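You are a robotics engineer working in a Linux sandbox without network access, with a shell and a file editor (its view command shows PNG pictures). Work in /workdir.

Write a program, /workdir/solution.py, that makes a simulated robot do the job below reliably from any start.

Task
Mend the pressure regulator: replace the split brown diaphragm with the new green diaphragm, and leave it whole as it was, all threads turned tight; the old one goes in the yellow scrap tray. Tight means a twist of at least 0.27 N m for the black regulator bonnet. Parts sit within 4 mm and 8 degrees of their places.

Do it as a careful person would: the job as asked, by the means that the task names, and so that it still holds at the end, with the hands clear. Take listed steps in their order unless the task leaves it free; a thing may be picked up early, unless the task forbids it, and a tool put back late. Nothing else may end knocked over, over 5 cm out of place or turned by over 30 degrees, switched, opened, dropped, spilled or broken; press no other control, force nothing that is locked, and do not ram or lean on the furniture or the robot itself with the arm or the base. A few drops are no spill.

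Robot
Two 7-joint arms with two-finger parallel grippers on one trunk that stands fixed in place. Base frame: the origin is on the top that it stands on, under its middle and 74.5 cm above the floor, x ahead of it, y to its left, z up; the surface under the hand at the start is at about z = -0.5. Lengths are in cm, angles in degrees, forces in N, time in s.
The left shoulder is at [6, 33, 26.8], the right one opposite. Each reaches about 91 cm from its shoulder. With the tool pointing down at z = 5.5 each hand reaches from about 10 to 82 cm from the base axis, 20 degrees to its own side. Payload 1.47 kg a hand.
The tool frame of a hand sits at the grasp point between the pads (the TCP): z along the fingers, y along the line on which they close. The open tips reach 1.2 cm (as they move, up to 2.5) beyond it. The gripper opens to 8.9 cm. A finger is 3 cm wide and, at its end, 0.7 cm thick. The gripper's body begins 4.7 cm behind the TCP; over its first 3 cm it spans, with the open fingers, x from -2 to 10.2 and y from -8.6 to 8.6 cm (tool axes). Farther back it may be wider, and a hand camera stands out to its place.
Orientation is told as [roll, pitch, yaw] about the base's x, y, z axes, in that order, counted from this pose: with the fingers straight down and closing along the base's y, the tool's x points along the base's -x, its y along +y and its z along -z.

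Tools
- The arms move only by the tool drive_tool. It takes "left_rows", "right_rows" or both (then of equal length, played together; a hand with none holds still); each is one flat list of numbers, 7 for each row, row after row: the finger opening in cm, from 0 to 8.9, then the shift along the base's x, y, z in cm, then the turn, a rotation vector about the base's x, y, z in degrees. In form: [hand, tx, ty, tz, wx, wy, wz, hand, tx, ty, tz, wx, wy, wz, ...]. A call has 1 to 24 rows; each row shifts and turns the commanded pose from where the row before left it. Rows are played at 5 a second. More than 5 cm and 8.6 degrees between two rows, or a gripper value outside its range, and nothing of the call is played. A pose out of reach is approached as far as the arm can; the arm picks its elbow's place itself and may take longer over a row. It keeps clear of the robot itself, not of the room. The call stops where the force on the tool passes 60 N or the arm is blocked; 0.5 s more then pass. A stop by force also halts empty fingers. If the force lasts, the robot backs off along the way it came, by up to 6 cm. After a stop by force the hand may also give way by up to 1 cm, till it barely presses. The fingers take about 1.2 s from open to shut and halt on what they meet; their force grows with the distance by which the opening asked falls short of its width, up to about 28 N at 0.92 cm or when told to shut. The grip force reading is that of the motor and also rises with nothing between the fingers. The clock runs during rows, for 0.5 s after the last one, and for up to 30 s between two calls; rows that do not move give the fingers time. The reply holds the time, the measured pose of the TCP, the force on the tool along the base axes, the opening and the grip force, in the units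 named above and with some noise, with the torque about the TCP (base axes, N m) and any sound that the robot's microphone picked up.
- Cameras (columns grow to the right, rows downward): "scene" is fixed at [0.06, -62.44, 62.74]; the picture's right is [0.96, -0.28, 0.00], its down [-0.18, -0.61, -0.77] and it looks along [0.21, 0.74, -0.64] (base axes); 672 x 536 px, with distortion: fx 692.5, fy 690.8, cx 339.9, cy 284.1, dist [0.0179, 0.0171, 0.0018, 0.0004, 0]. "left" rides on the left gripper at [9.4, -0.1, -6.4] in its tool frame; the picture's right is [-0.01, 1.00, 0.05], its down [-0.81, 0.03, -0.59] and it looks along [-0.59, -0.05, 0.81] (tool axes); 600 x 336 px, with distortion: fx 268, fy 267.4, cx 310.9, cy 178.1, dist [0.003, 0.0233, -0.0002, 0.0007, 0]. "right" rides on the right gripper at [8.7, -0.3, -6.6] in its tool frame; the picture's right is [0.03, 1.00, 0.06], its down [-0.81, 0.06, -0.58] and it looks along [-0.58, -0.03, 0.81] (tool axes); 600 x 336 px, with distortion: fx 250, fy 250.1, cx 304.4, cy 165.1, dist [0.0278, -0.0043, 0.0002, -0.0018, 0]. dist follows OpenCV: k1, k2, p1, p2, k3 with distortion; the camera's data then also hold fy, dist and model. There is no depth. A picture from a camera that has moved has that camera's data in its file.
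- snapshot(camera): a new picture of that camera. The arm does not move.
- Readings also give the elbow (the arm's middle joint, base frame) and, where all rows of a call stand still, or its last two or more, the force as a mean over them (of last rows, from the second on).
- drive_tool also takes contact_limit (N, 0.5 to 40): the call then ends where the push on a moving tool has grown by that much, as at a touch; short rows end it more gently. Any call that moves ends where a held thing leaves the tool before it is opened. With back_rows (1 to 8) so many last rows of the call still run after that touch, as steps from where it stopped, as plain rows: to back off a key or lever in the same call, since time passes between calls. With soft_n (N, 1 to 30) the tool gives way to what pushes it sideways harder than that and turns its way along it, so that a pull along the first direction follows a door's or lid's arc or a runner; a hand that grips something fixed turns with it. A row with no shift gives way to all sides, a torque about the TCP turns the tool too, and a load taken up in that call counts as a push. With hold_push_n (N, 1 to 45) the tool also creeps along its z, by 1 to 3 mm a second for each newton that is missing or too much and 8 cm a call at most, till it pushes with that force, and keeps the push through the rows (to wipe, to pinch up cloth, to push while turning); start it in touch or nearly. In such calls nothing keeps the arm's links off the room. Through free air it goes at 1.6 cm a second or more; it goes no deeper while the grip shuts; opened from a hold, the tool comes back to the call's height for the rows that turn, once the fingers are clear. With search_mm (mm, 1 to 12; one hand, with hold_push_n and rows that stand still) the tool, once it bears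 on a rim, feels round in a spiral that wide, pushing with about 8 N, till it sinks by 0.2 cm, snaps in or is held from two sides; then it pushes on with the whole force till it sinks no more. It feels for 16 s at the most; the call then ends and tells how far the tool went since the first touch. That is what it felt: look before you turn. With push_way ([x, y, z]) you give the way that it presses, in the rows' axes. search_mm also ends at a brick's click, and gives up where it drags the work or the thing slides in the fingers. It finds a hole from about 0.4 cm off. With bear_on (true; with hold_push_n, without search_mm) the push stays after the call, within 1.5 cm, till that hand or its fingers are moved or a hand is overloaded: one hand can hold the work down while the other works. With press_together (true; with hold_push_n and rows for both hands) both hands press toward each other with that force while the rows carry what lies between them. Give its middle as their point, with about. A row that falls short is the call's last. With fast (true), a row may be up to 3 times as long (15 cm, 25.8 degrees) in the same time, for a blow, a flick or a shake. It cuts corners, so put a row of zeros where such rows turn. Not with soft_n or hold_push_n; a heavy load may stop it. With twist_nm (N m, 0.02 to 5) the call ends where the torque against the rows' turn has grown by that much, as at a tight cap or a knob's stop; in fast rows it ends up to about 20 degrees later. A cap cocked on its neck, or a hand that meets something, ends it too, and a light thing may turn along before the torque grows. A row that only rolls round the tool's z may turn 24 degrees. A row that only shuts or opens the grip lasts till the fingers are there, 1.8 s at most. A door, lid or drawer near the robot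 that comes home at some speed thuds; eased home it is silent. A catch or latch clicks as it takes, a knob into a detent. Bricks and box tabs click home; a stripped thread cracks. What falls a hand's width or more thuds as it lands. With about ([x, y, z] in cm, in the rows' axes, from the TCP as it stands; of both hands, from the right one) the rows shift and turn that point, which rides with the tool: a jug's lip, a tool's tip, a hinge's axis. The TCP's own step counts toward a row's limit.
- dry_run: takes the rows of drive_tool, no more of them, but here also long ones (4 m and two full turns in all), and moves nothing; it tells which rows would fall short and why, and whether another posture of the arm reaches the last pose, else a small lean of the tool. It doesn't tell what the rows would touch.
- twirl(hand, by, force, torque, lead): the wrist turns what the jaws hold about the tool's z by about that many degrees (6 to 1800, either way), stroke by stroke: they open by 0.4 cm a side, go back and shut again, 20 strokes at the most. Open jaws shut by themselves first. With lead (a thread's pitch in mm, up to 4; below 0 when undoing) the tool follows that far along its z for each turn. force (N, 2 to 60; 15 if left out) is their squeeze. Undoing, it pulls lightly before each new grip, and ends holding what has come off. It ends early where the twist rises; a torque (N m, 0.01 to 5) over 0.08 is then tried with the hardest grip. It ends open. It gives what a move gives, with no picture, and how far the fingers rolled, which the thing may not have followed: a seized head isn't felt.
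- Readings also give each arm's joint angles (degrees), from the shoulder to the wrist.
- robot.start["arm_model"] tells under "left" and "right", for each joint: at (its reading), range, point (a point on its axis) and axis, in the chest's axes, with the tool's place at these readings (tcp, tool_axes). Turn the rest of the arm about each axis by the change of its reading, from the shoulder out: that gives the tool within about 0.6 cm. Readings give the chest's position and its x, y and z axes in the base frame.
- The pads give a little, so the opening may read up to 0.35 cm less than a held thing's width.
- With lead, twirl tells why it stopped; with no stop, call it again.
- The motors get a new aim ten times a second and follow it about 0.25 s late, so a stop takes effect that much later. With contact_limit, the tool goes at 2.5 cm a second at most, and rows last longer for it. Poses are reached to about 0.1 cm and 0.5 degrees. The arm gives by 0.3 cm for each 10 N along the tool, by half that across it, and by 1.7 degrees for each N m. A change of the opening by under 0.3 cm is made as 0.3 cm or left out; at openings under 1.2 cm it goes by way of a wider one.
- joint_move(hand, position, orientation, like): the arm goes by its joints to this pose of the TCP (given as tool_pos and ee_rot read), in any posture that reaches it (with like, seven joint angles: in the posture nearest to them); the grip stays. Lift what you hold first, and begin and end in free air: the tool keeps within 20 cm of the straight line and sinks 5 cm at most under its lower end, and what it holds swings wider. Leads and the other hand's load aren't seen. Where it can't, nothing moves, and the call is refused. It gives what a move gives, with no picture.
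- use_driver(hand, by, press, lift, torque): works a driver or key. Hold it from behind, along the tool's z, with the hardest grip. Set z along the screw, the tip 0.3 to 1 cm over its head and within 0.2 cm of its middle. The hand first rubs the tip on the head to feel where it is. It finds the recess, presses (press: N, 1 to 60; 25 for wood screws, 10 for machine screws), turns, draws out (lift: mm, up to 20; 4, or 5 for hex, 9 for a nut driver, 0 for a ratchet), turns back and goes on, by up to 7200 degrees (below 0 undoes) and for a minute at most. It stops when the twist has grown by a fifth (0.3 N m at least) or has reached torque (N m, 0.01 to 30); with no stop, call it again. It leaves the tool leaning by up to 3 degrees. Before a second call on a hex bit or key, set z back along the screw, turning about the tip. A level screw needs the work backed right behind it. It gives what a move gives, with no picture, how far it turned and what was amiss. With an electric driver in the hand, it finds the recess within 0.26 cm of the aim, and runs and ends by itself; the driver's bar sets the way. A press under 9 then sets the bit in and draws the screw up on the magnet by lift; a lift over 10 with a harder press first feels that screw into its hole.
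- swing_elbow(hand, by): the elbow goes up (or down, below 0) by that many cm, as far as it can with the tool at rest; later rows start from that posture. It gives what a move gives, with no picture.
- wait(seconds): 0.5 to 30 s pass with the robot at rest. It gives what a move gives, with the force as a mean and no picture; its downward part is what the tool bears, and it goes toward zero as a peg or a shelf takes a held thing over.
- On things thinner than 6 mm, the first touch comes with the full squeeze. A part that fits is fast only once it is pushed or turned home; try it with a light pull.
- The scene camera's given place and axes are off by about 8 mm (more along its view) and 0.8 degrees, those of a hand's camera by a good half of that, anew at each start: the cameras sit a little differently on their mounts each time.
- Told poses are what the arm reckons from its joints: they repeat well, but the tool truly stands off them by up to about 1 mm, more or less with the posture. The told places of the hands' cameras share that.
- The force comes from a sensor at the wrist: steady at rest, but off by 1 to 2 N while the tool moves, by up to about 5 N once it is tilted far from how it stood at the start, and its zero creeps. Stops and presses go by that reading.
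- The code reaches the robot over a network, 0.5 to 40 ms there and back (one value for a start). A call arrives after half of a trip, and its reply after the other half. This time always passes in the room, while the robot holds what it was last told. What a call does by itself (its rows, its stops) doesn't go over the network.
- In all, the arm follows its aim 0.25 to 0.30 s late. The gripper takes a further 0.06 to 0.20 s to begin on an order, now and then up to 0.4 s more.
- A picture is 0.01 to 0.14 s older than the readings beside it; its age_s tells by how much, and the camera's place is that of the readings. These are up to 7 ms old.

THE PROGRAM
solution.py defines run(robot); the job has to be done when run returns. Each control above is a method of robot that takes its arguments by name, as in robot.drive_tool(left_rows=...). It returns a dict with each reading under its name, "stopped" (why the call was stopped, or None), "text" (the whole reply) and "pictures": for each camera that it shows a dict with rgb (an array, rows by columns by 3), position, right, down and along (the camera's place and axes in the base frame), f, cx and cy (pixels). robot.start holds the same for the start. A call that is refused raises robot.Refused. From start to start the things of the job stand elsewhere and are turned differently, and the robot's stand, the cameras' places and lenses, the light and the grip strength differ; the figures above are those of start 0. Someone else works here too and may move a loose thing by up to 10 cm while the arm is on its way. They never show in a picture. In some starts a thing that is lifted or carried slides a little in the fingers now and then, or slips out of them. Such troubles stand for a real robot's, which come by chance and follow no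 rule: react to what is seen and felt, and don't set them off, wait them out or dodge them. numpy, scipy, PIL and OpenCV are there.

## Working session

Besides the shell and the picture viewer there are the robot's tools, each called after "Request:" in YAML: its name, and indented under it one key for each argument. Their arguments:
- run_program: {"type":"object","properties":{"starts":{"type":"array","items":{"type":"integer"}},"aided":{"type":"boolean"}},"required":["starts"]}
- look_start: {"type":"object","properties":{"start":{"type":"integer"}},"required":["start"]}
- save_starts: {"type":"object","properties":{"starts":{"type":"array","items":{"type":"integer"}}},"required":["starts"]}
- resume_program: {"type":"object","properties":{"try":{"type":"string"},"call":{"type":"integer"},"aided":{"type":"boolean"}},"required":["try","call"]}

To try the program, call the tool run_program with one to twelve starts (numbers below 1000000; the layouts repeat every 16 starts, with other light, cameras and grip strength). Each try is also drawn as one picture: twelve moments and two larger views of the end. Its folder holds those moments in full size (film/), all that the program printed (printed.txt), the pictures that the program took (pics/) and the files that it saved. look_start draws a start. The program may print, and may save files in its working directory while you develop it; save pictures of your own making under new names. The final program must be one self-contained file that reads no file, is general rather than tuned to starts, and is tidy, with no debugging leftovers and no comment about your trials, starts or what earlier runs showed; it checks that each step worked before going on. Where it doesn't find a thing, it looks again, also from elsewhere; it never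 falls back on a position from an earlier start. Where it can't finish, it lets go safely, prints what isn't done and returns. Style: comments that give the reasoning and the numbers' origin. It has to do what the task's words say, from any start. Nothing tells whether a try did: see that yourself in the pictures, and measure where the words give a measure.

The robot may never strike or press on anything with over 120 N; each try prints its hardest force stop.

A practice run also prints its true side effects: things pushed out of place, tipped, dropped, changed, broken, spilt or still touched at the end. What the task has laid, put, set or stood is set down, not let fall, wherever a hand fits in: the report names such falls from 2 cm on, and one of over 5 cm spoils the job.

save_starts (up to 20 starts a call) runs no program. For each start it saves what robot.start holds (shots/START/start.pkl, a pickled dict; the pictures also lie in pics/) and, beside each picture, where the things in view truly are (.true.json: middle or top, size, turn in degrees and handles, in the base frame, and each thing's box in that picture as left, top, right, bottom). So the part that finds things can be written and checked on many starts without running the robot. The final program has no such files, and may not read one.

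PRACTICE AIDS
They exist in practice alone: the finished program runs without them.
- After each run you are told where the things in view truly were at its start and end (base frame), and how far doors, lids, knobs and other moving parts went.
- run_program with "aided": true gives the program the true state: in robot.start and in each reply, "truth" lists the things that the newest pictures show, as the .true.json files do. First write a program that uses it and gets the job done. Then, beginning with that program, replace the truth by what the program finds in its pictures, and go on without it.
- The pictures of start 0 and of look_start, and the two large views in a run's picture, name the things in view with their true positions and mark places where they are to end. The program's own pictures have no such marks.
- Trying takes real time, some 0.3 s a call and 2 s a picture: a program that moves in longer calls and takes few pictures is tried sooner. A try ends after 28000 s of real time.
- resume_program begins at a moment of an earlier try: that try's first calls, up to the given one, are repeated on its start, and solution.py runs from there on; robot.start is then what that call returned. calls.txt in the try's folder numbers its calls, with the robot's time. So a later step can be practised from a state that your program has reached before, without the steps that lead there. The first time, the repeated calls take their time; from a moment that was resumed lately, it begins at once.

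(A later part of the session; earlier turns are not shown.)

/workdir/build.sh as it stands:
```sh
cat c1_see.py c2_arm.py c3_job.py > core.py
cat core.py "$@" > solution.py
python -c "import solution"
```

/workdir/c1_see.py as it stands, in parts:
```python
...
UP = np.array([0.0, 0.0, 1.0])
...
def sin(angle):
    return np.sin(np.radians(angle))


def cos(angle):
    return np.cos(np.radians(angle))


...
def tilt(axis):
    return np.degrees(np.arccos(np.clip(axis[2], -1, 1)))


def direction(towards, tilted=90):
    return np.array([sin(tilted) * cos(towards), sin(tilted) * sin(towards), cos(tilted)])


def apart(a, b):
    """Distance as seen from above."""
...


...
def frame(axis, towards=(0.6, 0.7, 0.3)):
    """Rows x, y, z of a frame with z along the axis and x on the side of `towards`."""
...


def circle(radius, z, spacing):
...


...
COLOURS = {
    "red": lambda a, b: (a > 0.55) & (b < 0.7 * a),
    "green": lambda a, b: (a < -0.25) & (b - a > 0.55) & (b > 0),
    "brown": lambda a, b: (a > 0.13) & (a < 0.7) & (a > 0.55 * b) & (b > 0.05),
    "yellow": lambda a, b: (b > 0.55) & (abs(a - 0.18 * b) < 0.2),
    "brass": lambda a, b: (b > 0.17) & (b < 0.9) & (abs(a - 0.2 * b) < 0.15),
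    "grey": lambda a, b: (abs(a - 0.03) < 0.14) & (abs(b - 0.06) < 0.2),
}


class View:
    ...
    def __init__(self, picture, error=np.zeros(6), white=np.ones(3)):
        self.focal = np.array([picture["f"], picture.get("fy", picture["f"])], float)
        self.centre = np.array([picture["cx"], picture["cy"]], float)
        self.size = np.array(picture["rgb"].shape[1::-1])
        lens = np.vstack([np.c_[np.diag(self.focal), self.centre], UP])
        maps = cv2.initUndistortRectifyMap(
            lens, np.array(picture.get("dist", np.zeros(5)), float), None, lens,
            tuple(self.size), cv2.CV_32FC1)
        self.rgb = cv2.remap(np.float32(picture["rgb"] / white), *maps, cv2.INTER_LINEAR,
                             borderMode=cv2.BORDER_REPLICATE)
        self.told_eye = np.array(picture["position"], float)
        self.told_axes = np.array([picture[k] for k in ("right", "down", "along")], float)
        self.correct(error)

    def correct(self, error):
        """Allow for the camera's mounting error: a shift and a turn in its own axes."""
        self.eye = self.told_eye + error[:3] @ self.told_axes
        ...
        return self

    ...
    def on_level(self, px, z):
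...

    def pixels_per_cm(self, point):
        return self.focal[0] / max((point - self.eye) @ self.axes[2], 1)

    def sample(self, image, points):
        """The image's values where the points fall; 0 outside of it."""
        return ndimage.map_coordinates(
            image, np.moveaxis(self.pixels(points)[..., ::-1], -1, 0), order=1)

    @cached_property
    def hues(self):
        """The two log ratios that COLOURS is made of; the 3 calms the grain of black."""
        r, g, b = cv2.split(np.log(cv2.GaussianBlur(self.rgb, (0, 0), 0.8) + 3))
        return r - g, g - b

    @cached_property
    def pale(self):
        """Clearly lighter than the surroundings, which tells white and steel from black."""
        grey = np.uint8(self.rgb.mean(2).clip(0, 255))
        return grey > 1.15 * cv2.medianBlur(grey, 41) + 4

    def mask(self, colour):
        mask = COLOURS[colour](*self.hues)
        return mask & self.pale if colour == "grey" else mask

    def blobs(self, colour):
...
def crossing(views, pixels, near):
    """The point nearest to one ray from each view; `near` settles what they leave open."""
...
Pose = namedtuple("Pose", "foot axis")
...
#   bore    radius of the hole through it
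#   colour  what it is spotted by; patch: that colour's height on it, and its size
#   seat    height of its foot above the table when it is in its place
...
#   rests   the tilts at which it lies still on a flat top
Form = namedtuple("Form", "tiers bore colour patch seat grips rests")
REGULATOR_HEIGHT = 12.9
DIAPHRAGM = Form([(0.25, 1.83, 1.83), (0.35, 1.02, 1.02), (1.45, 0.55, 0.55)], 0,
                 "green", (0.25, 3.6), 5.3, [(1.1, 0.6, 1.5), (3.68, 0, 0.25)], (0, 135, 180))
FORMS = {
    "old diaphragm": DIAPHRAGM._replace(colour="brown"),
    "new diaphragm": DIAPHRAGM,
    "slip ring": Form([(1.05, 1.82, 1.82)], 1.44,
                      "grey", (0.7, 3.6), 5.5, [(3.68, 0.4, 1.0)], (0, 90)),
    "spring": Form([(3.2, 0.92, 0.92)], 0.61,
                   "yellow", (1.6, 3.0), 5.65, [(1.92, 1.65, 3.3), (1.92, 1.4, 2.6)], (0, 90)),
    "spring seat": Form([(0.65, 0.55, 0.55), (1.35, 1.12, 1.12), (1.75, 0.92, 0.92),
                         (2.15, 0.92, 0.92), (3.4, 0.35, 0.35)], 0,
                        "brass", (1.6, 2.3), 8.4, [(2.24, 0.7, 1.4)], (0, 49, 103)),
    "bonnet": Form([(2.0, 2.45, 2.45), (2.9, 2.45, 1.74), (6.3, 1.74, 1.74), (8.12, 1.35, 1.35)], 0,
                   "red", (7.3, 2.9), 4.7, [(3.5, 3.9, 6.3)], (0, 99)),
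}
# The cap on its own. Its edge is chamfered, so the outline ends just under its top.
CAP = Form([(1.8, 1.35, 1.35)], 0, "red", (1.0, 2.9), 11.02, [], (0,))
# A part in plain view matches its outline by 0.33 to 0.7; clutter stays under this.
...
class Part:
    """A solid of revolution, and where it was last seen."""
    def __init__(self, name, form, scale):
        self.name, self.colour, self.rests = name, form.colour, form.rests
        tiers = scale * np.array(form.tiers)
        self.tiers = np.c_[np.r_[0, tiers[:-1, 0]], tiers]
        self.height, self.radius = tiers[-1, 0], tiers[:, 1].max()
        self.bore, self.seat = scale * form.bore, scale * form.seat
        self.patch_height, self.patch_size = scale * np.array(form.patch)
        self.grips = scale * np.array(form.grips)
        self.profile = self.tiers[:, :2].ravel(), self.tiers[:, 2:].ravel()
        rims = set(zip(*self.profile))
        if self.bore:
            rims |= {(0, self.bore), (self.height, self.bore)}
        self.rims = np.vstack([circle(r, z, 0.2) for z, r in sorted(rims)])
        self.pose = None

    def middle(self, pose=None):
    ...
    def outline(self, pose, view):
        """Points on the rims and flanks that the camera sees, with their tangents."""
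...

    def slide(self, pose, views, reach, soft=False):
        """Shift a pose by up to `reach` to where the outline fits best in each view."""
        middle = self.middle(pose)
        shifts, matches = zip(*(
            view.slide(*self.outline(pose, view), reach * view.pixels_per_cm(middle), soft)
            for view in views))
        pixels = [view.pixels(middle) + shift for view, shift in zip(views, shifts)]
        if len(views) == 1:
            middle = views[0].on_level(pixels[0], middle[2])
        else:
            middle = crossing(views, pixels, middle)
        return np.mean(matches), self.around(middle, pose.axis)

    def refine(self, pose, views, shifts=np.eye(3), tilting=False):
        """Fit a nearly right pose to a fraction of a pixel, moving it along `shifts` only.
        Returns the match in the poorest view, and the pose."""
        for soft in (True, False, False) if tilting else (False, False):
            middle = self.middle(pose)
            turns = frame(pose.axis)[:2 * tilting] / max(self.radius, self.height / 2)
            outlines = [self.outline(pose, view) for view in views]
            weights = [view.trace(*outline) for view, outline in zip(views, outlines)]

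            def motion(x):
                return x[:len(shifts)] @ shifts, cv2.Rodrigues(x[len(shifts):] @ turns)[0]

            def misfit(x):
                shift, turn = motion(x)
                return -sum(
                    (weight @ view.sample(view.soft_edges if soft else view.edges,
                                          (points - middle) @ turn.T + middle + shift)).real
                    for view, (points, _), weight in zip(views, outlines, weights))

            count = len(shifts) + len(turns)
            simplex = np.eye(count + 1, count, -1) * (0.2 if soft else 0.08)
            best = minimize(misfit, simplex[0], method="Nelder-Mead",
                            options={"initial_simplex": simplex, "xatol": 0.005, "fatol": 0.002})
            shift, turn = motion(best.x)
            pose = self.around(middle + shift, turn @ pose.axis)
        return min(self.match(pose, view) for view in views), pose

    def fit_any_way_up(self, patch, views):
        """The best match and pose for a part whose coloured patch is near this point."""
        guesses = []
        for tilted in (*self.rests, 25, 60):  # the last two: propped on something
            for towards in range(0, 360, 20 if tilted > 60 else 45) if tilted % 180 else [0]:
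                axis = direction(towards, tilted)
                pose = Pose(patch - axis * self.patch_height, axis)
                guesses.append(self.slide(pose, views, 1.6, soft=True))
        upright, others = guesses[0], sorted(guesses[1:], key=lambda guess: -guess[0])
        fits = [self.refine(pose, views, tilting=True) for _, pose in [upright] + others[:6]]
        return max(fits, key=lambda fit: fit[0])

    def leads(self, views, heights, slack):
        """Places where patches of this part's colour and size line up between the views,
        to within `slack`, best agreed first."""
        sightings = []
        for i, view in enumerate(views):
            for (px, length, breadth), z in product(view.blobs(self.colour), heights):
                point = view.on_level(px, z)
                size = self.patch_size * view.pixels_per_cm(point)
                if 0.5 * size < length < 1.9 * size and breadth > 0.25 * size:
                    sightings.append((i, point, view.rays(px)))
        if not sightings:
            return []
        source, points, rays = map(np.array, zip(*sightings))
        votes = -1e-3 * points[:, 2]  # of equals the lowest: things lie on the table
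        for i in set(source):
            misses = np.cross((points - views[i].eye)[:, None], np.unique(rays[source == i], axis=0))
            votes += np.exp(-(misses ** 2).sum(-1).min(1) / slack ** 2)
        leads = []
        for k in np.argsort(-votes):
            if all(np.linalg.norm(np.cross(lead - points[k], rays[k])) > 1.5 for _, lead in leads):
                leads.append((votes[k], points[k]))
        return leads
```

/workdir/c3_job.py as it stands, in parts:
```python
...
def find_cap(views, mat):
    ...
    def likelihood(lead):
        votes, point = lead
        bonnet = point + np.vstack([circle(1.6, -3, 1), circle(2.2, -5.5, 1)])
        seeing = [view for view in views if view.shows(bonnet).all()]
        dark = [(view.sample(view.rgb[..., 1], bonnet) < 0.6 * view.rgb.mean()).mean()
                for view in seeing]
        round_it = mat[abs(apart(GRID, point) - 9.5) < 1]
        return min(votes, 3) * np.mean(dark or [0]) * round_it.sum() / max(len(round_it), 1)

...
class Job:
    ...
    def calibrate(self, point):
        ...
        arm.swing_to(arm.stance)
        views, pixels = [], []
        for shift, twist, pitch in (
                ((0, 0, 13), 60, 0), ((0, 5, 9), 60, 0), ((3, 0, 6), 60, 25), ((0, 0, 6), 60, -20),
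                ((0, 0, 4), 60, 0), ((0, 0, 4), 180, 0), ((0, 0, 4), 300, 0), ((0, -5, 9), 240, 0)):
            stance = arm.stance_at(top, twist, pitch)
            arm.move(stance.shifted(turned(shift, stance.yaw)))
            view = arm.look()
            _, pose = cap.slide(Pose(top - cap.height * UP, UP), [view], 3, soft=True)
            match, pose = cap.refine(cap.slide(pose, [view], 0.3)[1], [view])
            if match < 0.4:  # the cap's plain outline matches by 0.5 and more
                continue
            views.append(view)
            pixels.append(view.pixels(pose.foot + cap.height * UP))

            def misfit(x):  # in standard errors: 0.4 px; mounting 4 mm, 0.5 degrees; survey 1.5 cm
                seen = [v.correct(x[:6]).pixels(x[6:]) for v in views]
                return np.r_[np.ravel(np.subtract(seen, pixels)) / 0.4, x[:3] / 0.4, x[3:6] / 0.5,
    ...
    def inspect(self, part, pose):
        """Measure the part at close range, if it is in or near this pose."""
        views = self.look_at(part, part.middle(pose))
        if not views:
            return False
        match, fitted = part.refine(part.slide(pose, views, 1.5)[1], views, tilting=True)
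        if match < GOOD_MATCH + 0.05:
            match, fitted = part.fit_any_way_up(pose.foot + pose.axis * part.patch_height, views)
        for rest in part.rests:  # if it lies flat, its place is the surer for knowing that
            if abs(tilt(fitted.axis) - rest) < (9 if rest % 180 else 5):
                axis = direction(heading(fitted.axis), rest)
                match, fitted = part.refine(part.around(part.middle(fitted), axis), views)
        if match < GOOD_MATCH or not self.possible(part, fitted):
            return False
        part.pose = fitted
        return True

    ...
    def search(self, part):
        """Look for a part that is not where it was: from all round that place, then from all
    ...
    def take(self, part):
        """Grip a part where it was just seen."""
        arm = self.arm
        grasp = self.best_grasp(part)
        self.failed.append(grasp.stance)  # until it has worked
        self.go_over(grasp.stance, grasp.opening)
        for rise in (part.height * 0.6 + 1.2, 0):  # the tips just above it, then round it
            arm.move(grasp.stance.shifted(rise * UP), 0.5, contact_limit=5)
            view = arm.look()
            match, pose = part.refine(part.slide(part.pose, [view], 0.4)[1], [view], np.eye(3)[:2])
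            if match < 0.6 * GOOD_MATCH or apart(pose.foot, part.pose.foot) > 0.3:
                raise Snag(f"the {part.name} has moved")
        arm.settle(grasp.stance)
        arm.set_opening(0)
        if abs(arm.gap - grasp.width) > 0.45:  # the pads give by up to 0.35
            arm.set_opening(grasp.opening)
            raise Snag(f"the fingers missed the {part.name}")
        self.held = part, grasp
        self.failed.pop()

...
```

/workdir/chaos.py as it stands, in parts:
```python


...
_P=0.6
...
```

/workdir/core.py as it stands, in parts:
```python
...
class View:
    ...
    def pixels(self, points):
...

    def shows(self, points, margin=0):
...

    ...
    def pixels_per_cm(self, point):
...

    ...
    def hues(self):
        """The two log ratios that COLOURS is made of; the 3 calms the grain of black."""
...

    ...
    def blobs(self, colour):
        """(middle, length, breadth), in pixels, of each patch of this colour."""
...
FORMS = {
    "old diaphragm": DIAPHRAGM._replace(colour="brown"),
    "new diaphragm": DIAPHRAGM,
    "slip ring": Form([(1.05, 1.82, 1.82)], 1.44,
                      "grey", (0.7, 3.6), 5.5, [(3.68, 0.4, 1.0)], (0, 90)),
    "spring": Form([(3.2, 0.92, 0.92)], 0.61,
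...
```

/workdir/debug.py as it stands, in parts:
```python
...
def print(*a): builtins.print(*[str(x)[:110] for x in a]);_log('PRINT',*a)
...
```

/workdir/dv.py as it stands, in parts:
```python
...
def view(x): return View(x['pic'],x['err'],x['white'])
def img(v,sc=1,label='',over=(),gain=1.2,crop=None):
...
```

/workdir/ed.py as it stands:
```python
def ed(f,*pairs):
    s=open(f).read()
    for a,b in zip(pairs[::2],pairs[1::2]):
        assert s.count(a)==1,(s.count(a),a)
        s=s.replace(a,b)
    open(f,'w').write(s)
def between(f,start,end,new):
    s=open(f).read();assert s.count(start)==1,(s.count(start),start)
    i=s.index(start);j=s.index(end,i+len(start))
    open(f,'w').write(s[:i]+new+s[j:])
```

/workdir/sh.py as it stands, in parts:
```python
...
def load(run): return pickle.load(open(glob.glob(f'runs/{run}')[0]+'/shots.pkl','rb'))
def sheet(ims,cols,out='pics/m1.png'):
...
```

View /workdir/pics/m1.png

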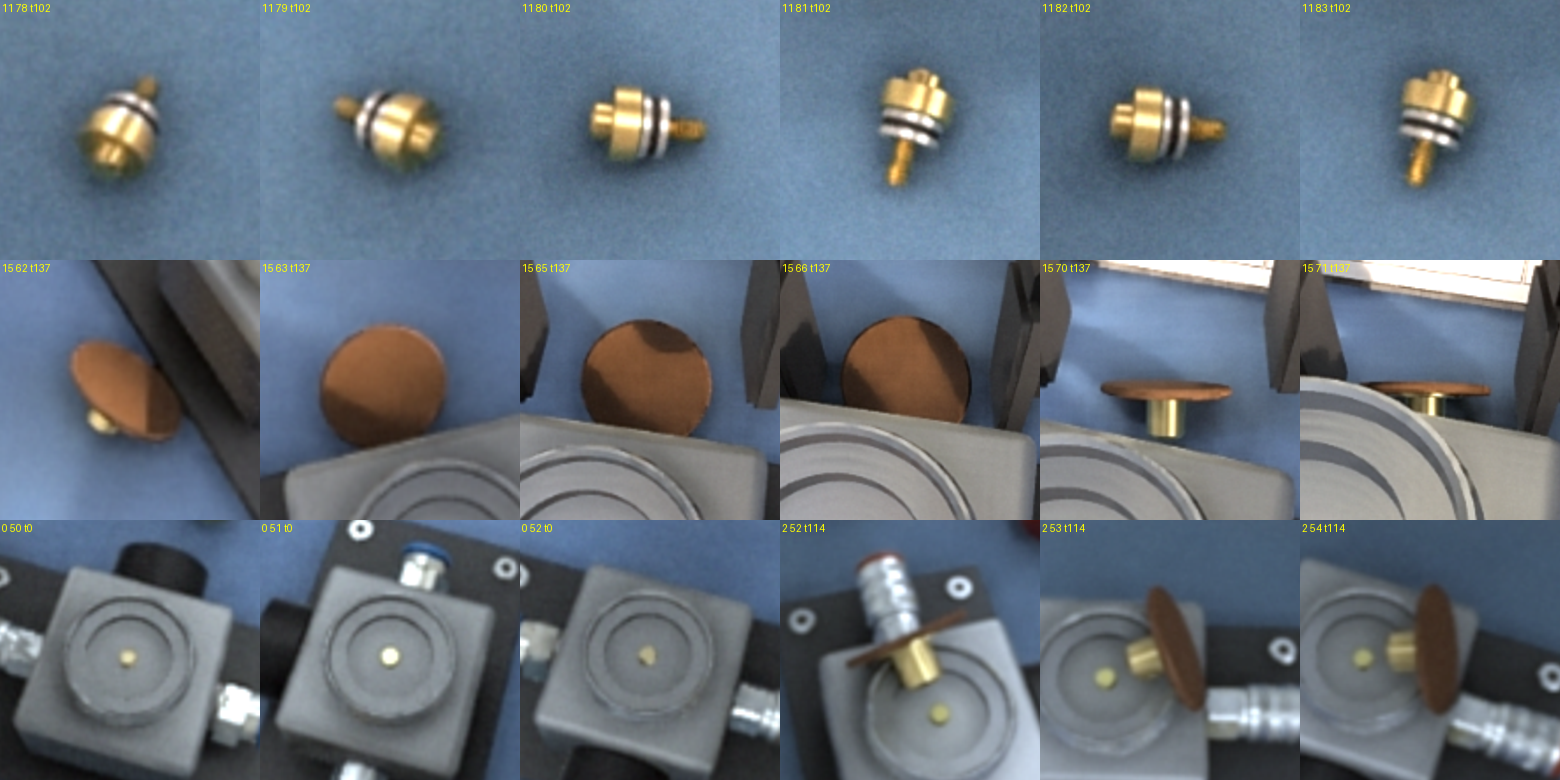

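```bash
cd /workdir && cat > mk.py <<'EOF'
from dv import *
import re
out=[]
for r in sorted(sum((glob.glob('runs/'+g) for g in sys.argv[1:]),[])):
    S=load(r[5:])
    L=[l for l in open(f'{r}/log.txt') if 'set_up =>' in l]
    if not L: continue
    L=L[0];o=np.array(re.search(r'\[(.*)\]',L).group(1).split(),float);s=float(L.split()[-1])
    cnt={}
    for n in range(1,len(S)):
        a,b=S[n-1],S[n]
        if a['tag']!=b['tag'] or not('inspect' in a['tag'] or 'search' in a['tag']): continue
        for k in FORMS:
            t=b['T'].get(k)
            if not t or t['tilt']<8 or (t['tilt']>172 and k in('spring','slip ring')) or not a['T'].get(k): continue
            if t is a['T'][k] or n>1 and a['T'][k] is S[n-2]['T'].get(k): continue
            c=np.array(t['centre'])
            if np.linalg.norm(c-a['T'][k]['centre'])>.15: continue
            key=(k,tuple(np.round(c/3)),t['tilt']//15,'inspect' in a['tag'])
            if cnt.get(key,0)>=2: continue
            V=[view(a),view(b)]
            if all(v.shows(c,25) and np.linalg.norm(v.eye-c)<36 and v.pixels(c)[1]<215 for v in V) and np.linalg.norm(V[0].eye-V[1].eye)>6:
                cnt[key]=cnt.get(key,0)+1
                out.append(dict(r=r[5:],n=n,k=k,t=t,o=o,s=s,shots=[{q:x[q] for q in('pic','err','white')} for x in(a,b)]))
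pickle.dump(out,open('fallen.pkl','wb'))
import collections;print(collections.Counter(x['k'] for x in out))
ims=[]
for i,x in enumerate(out):
    for sh in x['shots']:
        v=view(sh);c=np.array(x['t']['centre']);rad=(6 if x['k']=='bonnet' else 3.2)*v.pixels_per_cm(c)
        ims.append(img(v,48/rad,'%d t%d'%(i,x['t']['tilt']),crop=(c,rad),gain=1.4))
sheet(ims,18)
EOF
python mk.py '019*' 016_start8
```

```text
Counter({'old diaphragm': 27, 'spring': 26, 'bonnet': 13, 'slip ring': 8, 'spring seat': 8})
164 (1728, 960)
```

View /workdir/pics/m1.png

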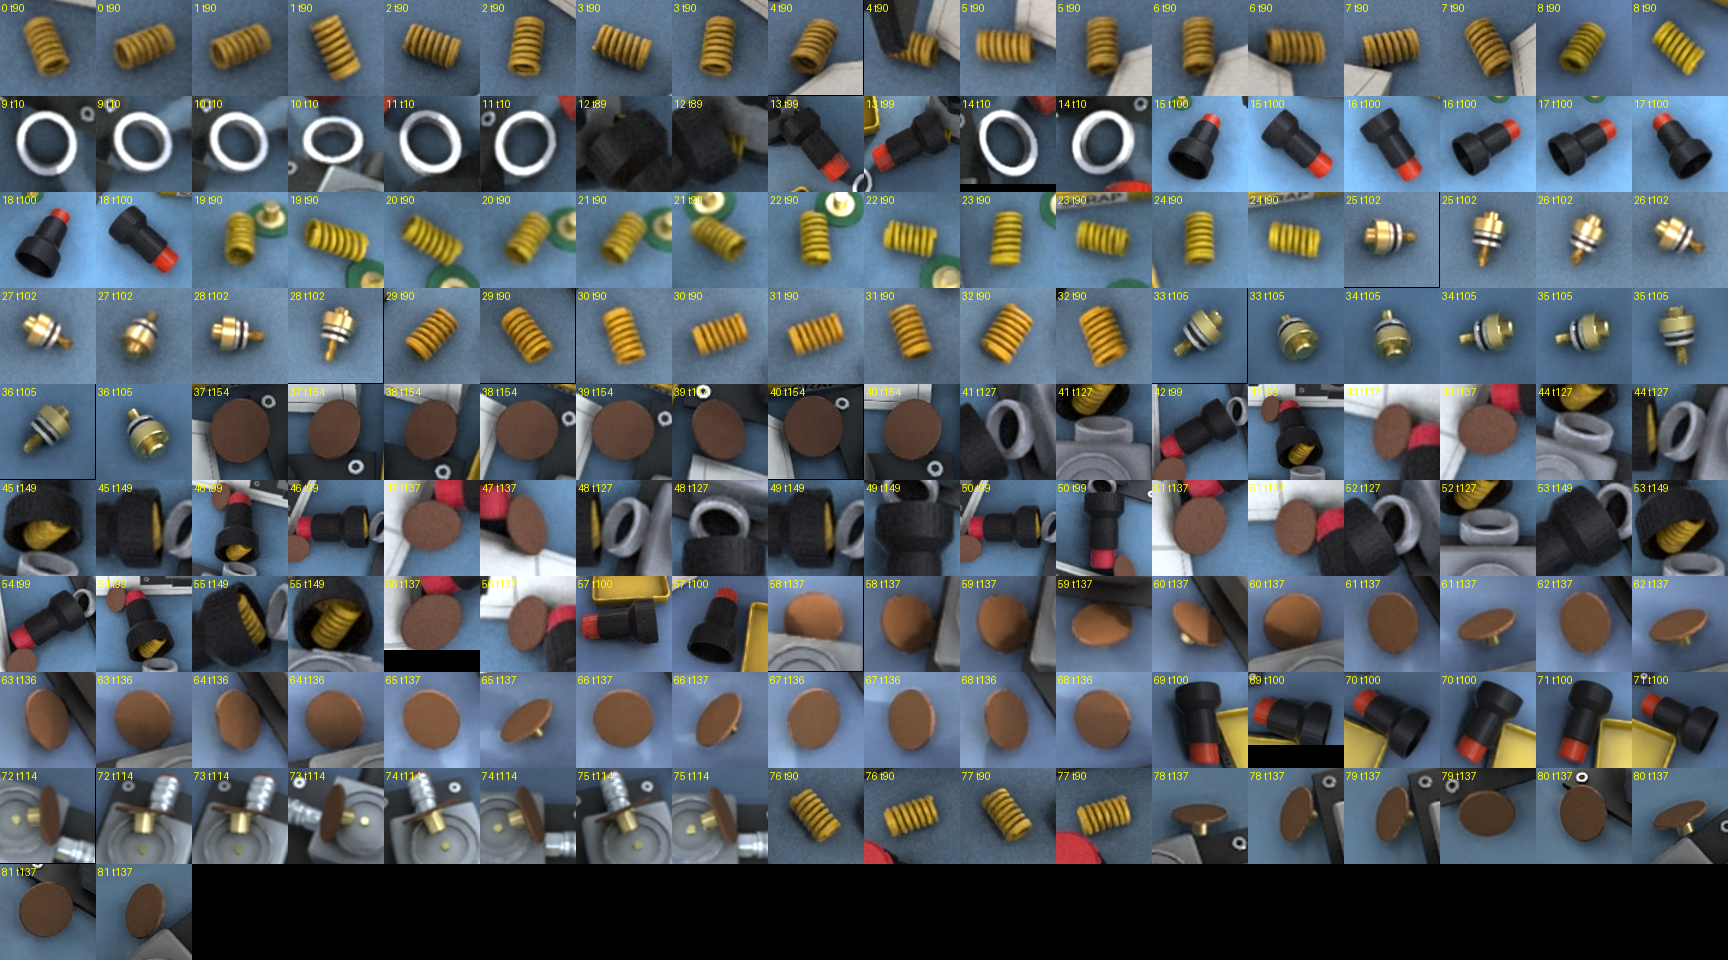

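```bash
cd /workdir && cat > tf.py <<'EOF'
from dv import *
import time,collections
D=pickle.load(open('fallen.pkl','rb'));res=collections.defaultdict(list);ims=[];t0=time.time()
for i,x in enumerate(D):
    if len(sys.argv)>1 and x['k'] not in sys.argv[1:]: continue
    p=Part(x['k'],FORMS[x['k']],x['s']);V=[view(s) for s in x['shots']];c=np.array(x['t']['centre'])
    L=[l for _,l in p.leads(V,x['o'][2]+np.arange(0.5,13),1) if np.linalg.norm(l-c)<(5.5 if x['k']=='bonnet' else 2.2)]
    if not L: res[x['k']].append('%d:nolead'%i);continue
    m,pose=p.fit_any_way_up(L[0],V)
    tt=x['t']['tilt'];tt=min(tt,180-tt) if p.bore else tt
    e=np.linalg.norm(p.middle(pose)-c);et=abs(tilt(pose.axis)-tt);ok=e<.3 and et<10
    d=min(p.overlap(pose,v)[1] for v in V) if hasattr(p,'overlap') else 0
    res[x['k']].append(('%.0f/%.0f'%(100*m,100*d)) if ok else '%d:BAD(%.2f %.2f e%.1f t%.0f)'%(i,m,d,e,et))
    if not ok:
        for v in V:
            rad=(6 if x['k']=='bonnet' else 3.2)*v.pixels_per_cm(c);ims.append(img(v,75/rad,str(i),over=[p.outline(pose,v)[0]],crop=(c,rad),gain=1.4))
for k,v in res.items(): print(k,' '.join(v))
print('s/fit',(time.time()-t0)/len(D))
if ims: sheet(ims,10)
EOF
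python tf.py
python - <<'EOF'
from ed import *
f='c1_see.py'
ed(f,'''        mask = COLOURS[colour](*self.hues)
        return mask & self.pale if colour == "grey" else mask
''','''        if colour not in self.masks:
            shade = self.pale if colour == "grey" else self.dark if colour == "black" else True
            self.masks[colour] = COLOURS[colour](*self.hues) & shade
        return self.masks[colour]
''',
'''        self.correct(error)

''','''        self.correct(error)
        self.masks = {}

''',
'''    def mask(self, colour):''','''    @cached_property
    def dark(self):
        return self.rgb[..., 1] < 0.6 * self.rgb.mean()

    def mask(self, colour):''',
'''& (abs(b - 0.06) < 0.2),
''','''& (abs(b - 0.06) < 0.2),
    "black": lambda a, b: (abs(a) < 0.2) & (abs(b) < 0.2),
''',
'#   colour  what it is spotted by; patch','#   paints  each tier\'s colour, where it has a telling one\n#   colour  what it is spotted by; patch',
'"tiers bore colour','"tiers bore paints colour',
'''0.55, 0.55)], 0,
                 "green",''','''0.55, 0.55)], 0,
                 ["green", "brass", "brass"], "green",''',
'_replace(colour="brown")','_replace(paints=["brown", "brass", "brass"], colour="brown")',
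'''                      "grey", (0.7''','''                      ["grey"], "grey", (0.7''',
'''                   "yellow", (1.6''','''                   ["yellow"], "yellow", (1.6''',
'''                        "brass", (1.6''','''                        ["brass", "brass", None, None, "brass"], "brass", (1.6''',
'''                   "red", (7.3''','''                   ["black", "black", "black", "red"], "red", (7.3''',
'0, "red", (1.0, 2.9)','0, ["red"], "red", (1.0, 2.9)',
'self.name, self.colour, self.rests = name, form.colour, form.rests','self.name, self.paints, self.colour, self.rests = name, form.paints, form.colour, form.rests',
'''        self.pose = None
''','''        self.tier_rims = [np.vstack([circle(lower, bottom, 0.3), circle(upper, top, 0.3)])
                          for bottom, top, lower, upper in self.tiers]
        self.pose = None
''',
'"brass": lambda a, b: (b > 0.17) & (b < 0.9)','"brass": lambda a, b: (b > 0.17) & (b < 1.2)')
between(f,'    def slide(self, pose, views','    def refine','''    def overlap(self, pose, view, reach=0):
        """The shift in pixels, up to `reach` each way, at which the part's painted silhouette
        covers its colours in the picture best, and how well: 1 is all of them and no more."""
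        middle, axes = self.middle(pose), frame(pose.axis)
        margin = int(0.5 * view.pixels_per_cm(middle)) + 1
        half = int(margin * (2.3 * np.hypot(self.radius, self.height / 2) + 1))

        def draw(canvas, points, value):
            px = view.pixels(pose.foot + points @ axes) - view.pixels(middle) + half
            return cv2.fillConvexPoly(canvas, cv2.convexHull(np.int32(px.round())), value)

        canvas = np.zeros((2 * half + 1,) * 2, np.uint8)
        from_eye = abs(self.tiers[:, :2].mean(1) - (view.eye - pose.foot) @ pose.axis)
        for k in np.argsort(-from_eye):
            draw(canvas, self.tier_rims[k], 1 + self.paints.index(self.paints[k]))
        around = np.float32(cv2.dilate(canvas, np.ones((3, 3)), iterations=margin) > 0)
        if self.bore:
            mouths = [draw(0 * canvas, circle(self.bore, z, 0.3), 1) for z in (0, self.height)]
            canvas[np.logical_and(*mouths)] = 0
        shared, total = 0, 1
        for colour in filter(None, set(self.paints)):
            drawn = np.float32(canvas == 1 + self.paints.index(colour))
            seen = cv2.getRectSubPix(np.uint8(view.mask(colour)), (2 * (half + int(reach)) + 1,) * 2,
                                     tuple(view.pixels(middle)), patchType=cv2.CV_32F)
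            shared = shared + 2 * cv2.matchTemplate(seen, drawn, cv2.TM_CCORR)
            total = total + drawn.sum() + cv2.matchTemplate(seen, around, cv2.TM_CCORR)
        _, best, _, where = cv2.minMaxLoc(shared / total)
        return np.array(where) - int(reach), best

    def slide(self, pose, views, reach, by="edges"):
        """Shift a pose by up to `reach` to where it fits best in each view, going by
        "edges", "soft edges" or "colours"."""
        middle, pixels = self.middle(pose), []
        for view in views:
            span = reach * view.pixels_per_cm(middle)
            shift, _ = (self.overlap(pose, view, span) if by == "colours" else
                        view.slide(*self.outline(pose, view), span, by == "soft edges"))
            pixels.append(view.pixels(middle) + shift)
        if len(views) == 1:
            return self.around(views[0].on_level(pixels[0], middle[2]), pose.axis)
        return self.around(crossing(views, pixels, middle), pose.axis)

''')
between(f,'    def fit_any_way_up','    def leads','''    def fit_any_way_up(self, patch, views):
        """The best match and pose for a part whose coloured patch is near this point. Its
        colours tell the rough pose, even on shiny metal; its edges tell the exact one."""
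        def overlap(pose):
            return np.mean([self.overlap(pose, view)[1] for view in views])

        axes = [direction(towards, tilted) for tilted in range(0, 91 if self.bore else 181, 18)
                for towards in np.linspace(0, 360, int(20 * sin(tilted)) + 1, endpoint=False)]
        poses = [self.slide(Pose(patch - axis * self.patch_height, axis), views, 1.6, "colours")
                 for axis in axes]
        guesses = poses[:1]  # upright, and the best few that differ by 30 degrees or more
        for pose in sorted(poses, key=overlap, reverse=True):
            if len(guesses) < 7 and all(pose.axis @ guess.axis < cos(30) for guess in guesses[1:]):
                guesses.append(pose)
        fits = [self.refine(self.slide(pose, views, 0.3), views, tilting=True) for pose in guesses]
        return max(fits, key=lambda fit: fit[0] + overlap(fit[1]))

''')
ed('c3_job.py','_, pose = cap.slide(Pose(top - cap.height * UP, UP), [view], 3, soft=True)','pose = cap.slide(Pose(top - cap.height * UP, UP), [view], 3, "soft edges")',
'cap.slide(pose, [view], 0.3)[1]','cap.slide(pose, [view], 0.3)','part.slide(pose, views, 1.5)[1]','part.slide(pose, views, 1.5)','part.slide(part.pose, [view], 0.4)[1]','part.slide(part.pose, [view], 0.4)',
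'''        dark = [(view.sample(view.rgb[..., 1], bonnet) < 0.6 * view.rgb.mean()).mean()
                for view in seeing]''','''        dark = [view.sample(np.float32(view.dark), bonnet).mean() for view in seeing]''')
EOF
sh build.sh debug.py chaos.py; python tf.py
```

```text
spring 62/0 61/0 50/0 46/0 36/0 49/0 53/0 48/0 60/0 12:BAD(0.00 0.00 e8.9 t85) 55/0 59/0 21:BAD(0.54 0.00 e0.1 t27) 58/0 59/0 60/0 29:BAD(0.54 0.00 e0.1 t14) 63/0 54/0 32:BAD(0.51 0.00 e0.3 t18) 45:BAD(0.15 0.00 e1.3 t2) 49:nolead 53:BAD(0.00 0.00 e1.1 t13) 55:BAD(0.19 0.00 e2.8 t38) 50/0 50/0
slip ring 58/0 52/0 56/0 61/0 39/0 40/0 34/0 33/0
bonnet 13:BAD(0.43 0.00 e0.4 t1) 15:BAD(0.14 0.00 e4.8 t83) 16:BAD(0.56 0.00 e0.4 t1) 17:BAD(0.59 0.00 e0.4 t1) 18:BAD(0.52 0.00 e0.4 t1) 42/0 46:BAD(0.46 0.00 e0.3 t0) 43/0 54:BAD(0.45 0.00 e0.3 t0) 57:BAD(0.48 0.00 e0.4 t1) 69:BAD(0.41 0.00 e0.5 t0) 70:BAD(0.44 0.00 e0.5 t1) 71:BAD(0.51 0.00 e0.5 t1)
spring seat 25:BAD(0.25 0.00 e0.8 t85) 26:BAD(0.29 0.00 e0.8 t89) 27:BAD(0.29 0.00 e0.6 t88) 28:BAD(0.25 0.00 e0.9 t80) 34/0 34:BAD(0.29 0.00 e0.8 t95) 35:BAD(0.26 0.00 e0.9 t93) 36:BAD(0.24 0.00 e1.0 t91)
old diaphragm 37:BAD(0.61 0.00 e0.4 t0) 38:BAD(0.65 0.00 e0.4 t2) 39:BAD(0.58 0.00 e0.4 t2) 40:BAD(0.62 0.00 e0.4 t3) 43:BAD(0.52 0.00 e0.6 t2) 47:BAD(0.54 0.00 e0.5 t2) 51:BAD(0.58 0.00 e0.6 t2) 56:BAD(0.50 0.00 e0.5 t3) 58:BAD(0.69 0.00 e0.9 t5) 59:BAD(0.68 0.00 e0.7 t1) 60:BAD(0.52 0.00 e0.6 t3) 61:BAD(0.51 0.00 e0.7 t1) 62:BAD(0.53 0.00 e0.7 t2) 63:BAD(0.72 0.00 e0.6 t0) 64:BAD(0.71 0.00 e0.7 t1) 65:BAD(0.50 0.00 e0.6 t1) 66:BAD(0.56 0.00 e0.6 t0) 67:BAD(0.77 0.00 e0.7 t1) 68:BAD(0.77 0.00 e0.6 t1) 72:nolead 73:nolead 74:nolead 75:nolead 78:BAD(0.44 0.00 e0.6 t2) 79:BAD(0.49 0.00 e0.6 t0) 80:BAD(0.45 0.00 e0.5 t2) 81:BAD(0.63 0.00 e0.7 t1)
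s/fit 0.407036906335412
96 (1500, 1500)
spring 62/82 61/82 48/82 53/81 36/59 49/82 53/83 48/82 60/90 12:BAD(0.00 0.02 e4.1 t55) 55/87 59/82 53/83 58/89 59/88 61/86 29:BAD(0.54 0.89 e0.1 t14) 63/85 54/84 32:BAD(0.51 0.91 e0.3 t18) 45:BAD(0.19 0.23 e2.9 t53) 49:nolead 53:BAD(0.00 0.00 e1.2 t10) 55:BAD(0.12 0.54 e1.5 t21) 50/89 50/90
slip ring 57/79 52/63 56/86 61/81 41:BAD(0.27 0.26 e0.8 t18) 44:BAD(0.29 0.37 e1.2 t22) 34/71 33/48
bonnet 13:BAD(0.43 0.91 e0.4 t1) 15:BAD(0.00 0.88 e0.4 t1) 16:BAD(0.56 0.86 e0.4 t1) 17:BAD(0.59 0.86 e0.4 t1) 18:BAD(0.52 0.88 e0.4 t1) 42/76 46:BAD(0.46 0.79 e0.3 t1) 44/88 54:BAD(0.45 0.80 e0.3 t0) 57:BAD(0.48 0.91 e0.4 t1) 69:BAD(0.42 0.91 e0.5 t0) 70:BAD(0.44 0.91 e0.5 t1) 71:BAD(0.51 0.91 e0.5 t1)
spring seat 25/82 26:BAD(0.17 0.85 e0.3 t5) 21/80 23/83 34/74 23/71 23/79 29/80
old diaphragm 37:BAD(0.60 0.95 e0.4 t0) 38:BAD(0.65 0.94 e0.4 t2) 39:BAD(0.58 0.95 e0.4 t2) 40:BAD(0.62 0.95 e0.4 t3) 43:BAD(0.52 0.89 e0.6 t2) 47:BAD(0.54 0.90 e0.5 t2) 51:BAD(0.57 0.92 e0.6 t2) 56:BAD(0.50 0.91 e0.5 t3) 58:BAD(0.68 0.87 e0.9 t5) 59:BAD(0.68 0.92 e0.7 t1) 60:BAD(0.52 0.91 e0.6 t3) 61:BAD(0.51 0.87 e0.7 t1) 62:BAD(0.53 0.87 e0.7 t2) 63:BAD(0.72 0.92 e0.6 t0) 64:BAD(0.71 0.92 e0.7 t1) 65:BAD(0.50 0.88 e0.6 t1) 66:BAD(0.56 0.89 e0.6 t1) 67:BAD(0.77 0.92 e0.7 t1) 68:BAD(0.77 0.90 e0.6 t1) 72:nolead 73:nolead 74:nolead 75:nolead 78:BAD(0.44 0.81 e0.6 t2) 79:BAD(0.49 0.85 e0.6 t0) 80:BAD(0.45 0.88 e0.5 t2) 81:BAD(0.62 0.92 e0.6 t2)
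s/fit 1.191998170643318
86 (1500, 1350)
```

```bash
cd /workdir && sed -i 's/e=np.linalg.norm(p.middle(pose)-c);et=abs(tilt(pose.axis)-tt);ok=e<.3/su=p.surface(pose);e=np.linalg.norm((su.max(0)+su.min(0))\/2-c);et=abs(tilt(pose.axis)-tt);ok=e<.5/' tf.py && cat > t10.py <<'EOF'
from dv import *
D=pickle.load(open('fallen.pkl','rb'));ims=[]
for i in (25,28,35,29,72):
    x=D[i];p=Part(x['k'],FORMS[x['k']],x['s']);V=[view(s) for s in x['shots']];c=np.array(x['t']['centre'])
    m,pose=p.fit_any_way_up(c,V);print(i,m,pose,x['s'],x['t'])
    for v in V:
        rad=2.4*v.pixels_per_cm(c);ims.append(img(v,160/rad,str(i),over=[p.outline(pose,v)[0]],crop=(c,rad),gain=1.2))
        if i==72:
            u,w=np.int32(v.pixels(pose.foot));print(v.rgb[w,u],v.hues[0][w,u],v.hues[1][w,u],[(np.round(b[0]),round(b[1]),round(b[2])) for b in v.blobs('brown') if np.linalg.norm(b[0]-(u,w))<30],v.pixels_per_cm(c))
sheet(ims,5)
EOF
python t10.py
```

```text
25 0.24792573289486927 Pose(foot=array([ 22.91719089, -14.09087949,   1.00811801]), axis=array([-0.83189213,  0.51878096, -0.19703249])) 1.043 {'name': 'brass spring seat', 'centre': [21.4, -13.1, 0.6], 'size': [2.3, 2.3, 3.6], 'yaw': -168.0, 'tilt': 102, 'foot_top_z': [-1.1, 2.3]}
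28 0.2267790323865224 Pose(foot=array([ 22.8342508 , -14.13127328,   0.90045049]), axis=array([-0.82119238,  0.54958587, -0.15361782])) 1.043 {'name': 'brass spring seat', 'centre': [21.4, -13.1, 0.6], 'size': [2.3, 2.3, 3.6], 'yaw': -168.0, 'tilt': 102, 'foot_top_z': [-1.1, 2.3]}
35 0.2331485878356289 Pose(foot=array([31.96243067, -6.60086609,  1.11819533]), axis=array([ 0.94975142,  0.24707444, -0.19216262])) 1.115 {'name': 'brass spring seat', 'centre': [33.8, -6.1, 0.9], 'size': [2.5, 2.5, 3.8], 'yaw': -62.0, 'tilt': 105, 'foot_top_z': [-1.3, 3.1]}
29 0.5358660870774812 Pose(foot=array([ 27.24598667, -16.93153536,   0.27454166]), axis=array([-0.96955661, -0.03807032,  0.24188971])) 1.043 {'name': 'yellow range spring', 'centre': [25.7, -17.0, 0.6], 'size': [2.0, 2.0, 3.5], 'yaw': -83.0, 'tilt': 90, 'foot_top_z': [-0.8, 2.0]}
72 0.25667493106381534 Pose(foot=array([27.16954417,  8.75960711,  6.48692108]), axis=array([-0.30609967,  0.86360325, -0.40061505])) 1.107 {'name': 'split brown diaphragm', 'centre': [27.1, 9.2, 6.5], 'size': [4.1, 4.1, 1.6], 'yaw': -146.0, 'tilt': 114, 'foot_top_z': [4.5, 8.5]}
[54.139038 40.58379  30.00141 ] 0.27688313 0.2592845 [(array([274., 179.]), 41, 14)] 10.792185463148769
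[53.221428 41.57364  28.890245] 0.19544363 0.3069551 [(array([304., 202.]), 22, 5), (array([284., 199.]), 15, 3)] 10.529627497389257
10 (1600, 640)
```

View /workdir/pics/m1.png

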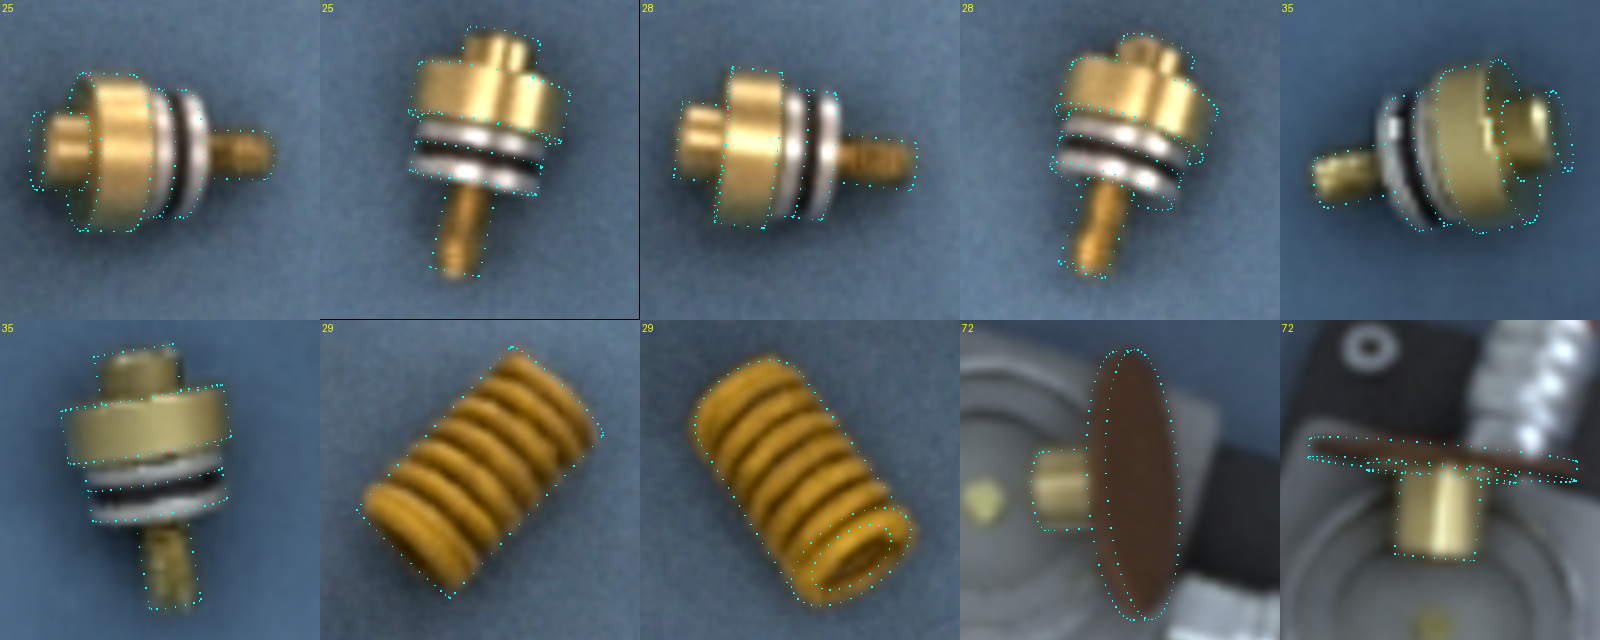

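```bash
cd /workdir && python - <<'EOF'
from ed import *
ed('c1_see.py','''(1.75, 0.92, 0.92),
                         (2.15, 0.92, 0.92), (3.4, 0.35, 0.35)], 0,
                        ["brass", "brass", None, None, "brass"]''','''(1.62, 0.92, 0.92),
                         (1.88, 0.92, 0.92), (2.15, 0.92, 0.92), (3.4, 0.35, 0.35)], 0,
                        ["brass", "brass", None, None, None, "brass"]''','breadth > 0.25 * size','breadth > 0.12 * size')
EOF
sh build.sh debug.py chaos.py; python tf.py "spring seat"; cat > t11.py <<'EOF'
from dv import *
import re,collections
R=collections.defaultdict(list)
for r in sorted(glob.glob('runs/018*')):
    L=[l for l in open(f'{r}/log.txt') if 'set_up =>' in l]
    if not L: continue
    S=load(r[5:]);L=L[0];o=np.array(re.search(r'\[(.*)\]',L).group(1).split(),float);s=float(L.split()[-1])
    P={k:Part(k,FORMS[k],s) for k in FORMS}
    for l in open(f'{r}/log.txt'):
        m=re.search(r'refine => <(.*)> \(([\d.]+) Pose\(\[(.*?)\] t0 h0\)\) \((V[\dV ]+)\)',l)
        if not m or float(m.group(2))<.1: continue
        k=m.group(1);p=P[k];pose=Pose(np.array(m.group(3).split(),float),UP);V=[view(S[int(n[1:])]) for n in m.group(4).split()]
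        where='home' if apart(pose.foot,o)<1 else 'off'
        e=p.refine(pose,V,np.eye(3)[:2])[0] if k=='spring seat' else float(m.group(2))
        R[k,where,len(V)].append((e,min(p.overlap(pose,v)[1] for v in V)))
        if len(V)==2 and r[-1] in '2357':
            for q in {'spring':['spring seat'],'spring seat':['spring'],'old diaphragm':['spring seat','slip ring','spring'],'new diaphragm':['spring seat','slip ring']}.get(k,[]):
                e,ps=P[q].fit_any_way_up(p.middle(pose),V);R['FALSE '+q,k+' '+where,2].append((e,min(P[q].overlap(ps,v)[1] for v in V)))
for k in sorted(R):
    a=np.array(R[k]);print(k,len(a),'edge',np.percentile(a[:,0],[0,50,100]).round(2),'ovl',np.percentile(a[:,1],[0,50,100]).round(2),'geo',np.percentile(np.sqrt(a.prod(1).clip(0)),[0,100]).round(2))
EOF
python t11.py
```

```text
spring seat 27/84 19/85 22/82 25/86 35/75 25/73 26/80 29/81
s/fit 0.10315985214419482Traceback (most recent call last):
  File "/workdir/t11.py", line 12, in <module>
    k=m.group(1);p=P[k];pose=Pose(np.array(m.group(3).split(),float),UP);V=[view(S[int(n[1:])]) for n in m.group(4).split()]
                   ~^^^
KeyError: 'cap'
```

```bash
cd /workdir && sed -i "s/if not m or float/if not m or m.group(1)=='cap' or float/" t11.py; python t11.py
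```

```text
('FALSE slip ring', 'new diaphragm home', 2) 7 edge [0.01 0.14 0.19] ovl [0.2  0.33 0.49] geo [0.04 0.27]
('FALSE slip ring', 'new diaphragm off', 2) 9 edge [0.   0.   0.11] ovl [-0.    0.    0.05] geo [0.   0.07]
('FALSE slip ring', 'old diaphragm home', 2) 5 edge [0.04 0.12 0.18] ovl [0.3  0.35 0.54] geo [0.12 0.26]
('FALSE slip ring', 'old diaphragm off', 2) 14 edge [0.   0.   0.26] ovl [-0.    0.    0.01] geo [0. 0.]
('FALSE spring', 'old diaphragm home', 2) 5 edge [0.2  0.24 0.25] ovl [0.13 0.2  0.31] geo [0.18 0.26]
('FALSE spring', 'old diaphragm off', 2) 14 edge [0.06 0.09 0.19] ovl [0.58 0.68 0.74] geo [0.2  0.36]
('FALSE spring', 'spring seat home', 2) 14 edge [0.   0.22 0.24] ovl [-0.    0.61  0.73] geo [0.   0.41]
('FALSE spring', 'spring seat off', 2) 7 edge [0. 0. 0.] ovl [0. 0. 0.] geo [0. 0.]
('FALSE spring seat', 'new diaphragm home', 2) 7 edge [0.2  0.21 0.29] ovl [0.72 0.78 0.81] geo [0.39 0.48]
('FALSE spring seat', 'new diaphragm off', 2) 9 edge [0.22 0.31 0.4 ] ovl [0.63 0.75 0.78] geo [0.4  0.51]
('FALSE spring seat', 'old diaphragm home', 2) 5 edge [0.21 0.28 0.31] ovl [0.79 0.81 0.83] geo [0.42 0.51]
('FALSE spring seat', 'old diaphragm off', 2) 14 edge [0.22 0.28 0.32] ovl [0.48 0.65 0.69] geo [0.38 0.45]
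('FALSE spring seat', 'spring home', 2) 14 edge [0.22 0.26 0.3 ] ovl [0.28 0.71 0.8 ] geo [0.27 0.48]
('FALSE spring seat', 'spring off', 2) 9 edge [0.25 0.3  0.35] ovl [0.38 0.74 0.82] geo [0.32 0.51]
('bonnet', 'home', 1) 22 edge [0.29 0.46 0.58] ovl [0.78 0.91 0.93] geo [0.49 0.73]
('bonnet', 'home', 2) 22 edge [0.36 0.45 0.52] ovl [0.82 0.91 0.93] geo [0.57 0.69]
('bonnet', 'off', 1) 24 edge [0.3  0.48 0.6 ] ovl [0.72 0.86 0.94] geo [0.53 0.73]
('bonnet', 'off', 2) 13 edge [0.45 0.53 0.6 ] ovl [0.77 0.89 0.93] geo [0.63 0.72]
('new diaphragm', 'home', 2) 10 edge [0.42 0.48 0.55] ovl [0.89 0.92 0.93] geo [0.61 0.7 ]
('new diaphragm', 'off', 1) 26 edge [0.35 0.52 0.63] ovl [0.69 0.85 0.94] geo [0.49 0.75]
('new diaphragm', 'off', 2) 13 edge [0.58 0.64 0.7 ] ovl [0.69 0.91 0.93] geo [0.66 0.81]
('old diaphragm', 'home', 1) 16 edge [0.35 0.44 0.54] ovl [0.75 0.86 0.93] geo [0.51 0.71]
('old diaphragm', 'home', 2) 8 edge [0.42 0.45 0.49] ovl [0.9  0.91 0.94] geo [0.62 0.67]
('old diaphragm', 'off', 2) 22 edge [0.55 0.64 0.71] ovl [0.52 0.58 0.65] geo [0.56 0.64]
('slip ring', 'home', 1) 22 edge [0.43 0.52 0.59] ovl [0.54 0.68 0.8 ] geo [0.48 0.65]
('slip ring', 'home', 2) 24 edge [0.54 0.6  0.65] ovl [0.55 0.65 0.78] geo [0.55 0.71]
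('slip ring', 'off', 1) 22 edge [0.41 0.6  0.68] ovl [0.6  0.73 0.88] geo [0.5  0.75]
('slip ring', 'off', 2) 11 edge [0.55 0.67 0.71] ovl [0.73 0.75 0.77] geo [0.64 0.73]
('spring', 'home', 1) 22 edge [0.45 0.51 0.62] ovl [0.9  0.93 0.95] geo [0.64 0.76]
('spring', 'home', 2) 22 edge [0.37 0.46 0.5 ] ovl [0.85 0.92 0.94] geo [0.57 0.68]
('spring', 'off', 1) 22 edge [0.51 0.59 0.63] ovl [0.9  0.92 0.97] geo [0.69 0.77]
('spring', 'off', 2) 15 edge [0.58 0.62 0.7 ] ovl [0.85 0.88 0.92] geo [0.73 0.8 ]
('spring seat', 'home', 1) 22 edge [0.33 0.38 0.43] ovl [0.62 0.69 0.79] geo [0.48 0.55]
('spring seat', 'home', 2) 23 edge [0.3  0.35 0.41] ovl [0.62 0.66 0.74] geo [0.43 0.54]
('spring seat', 'off', 1) 22 edge [0.31 0.38 0.43] ovl [0.67 0.71 0.74] geo [0.48 0.55]
('spring seat', 'off', 2) 11 edge [0.3  0.34 0.41] ovl [0.55 0.65 0.7 ] geo [0.43 0.52]
```

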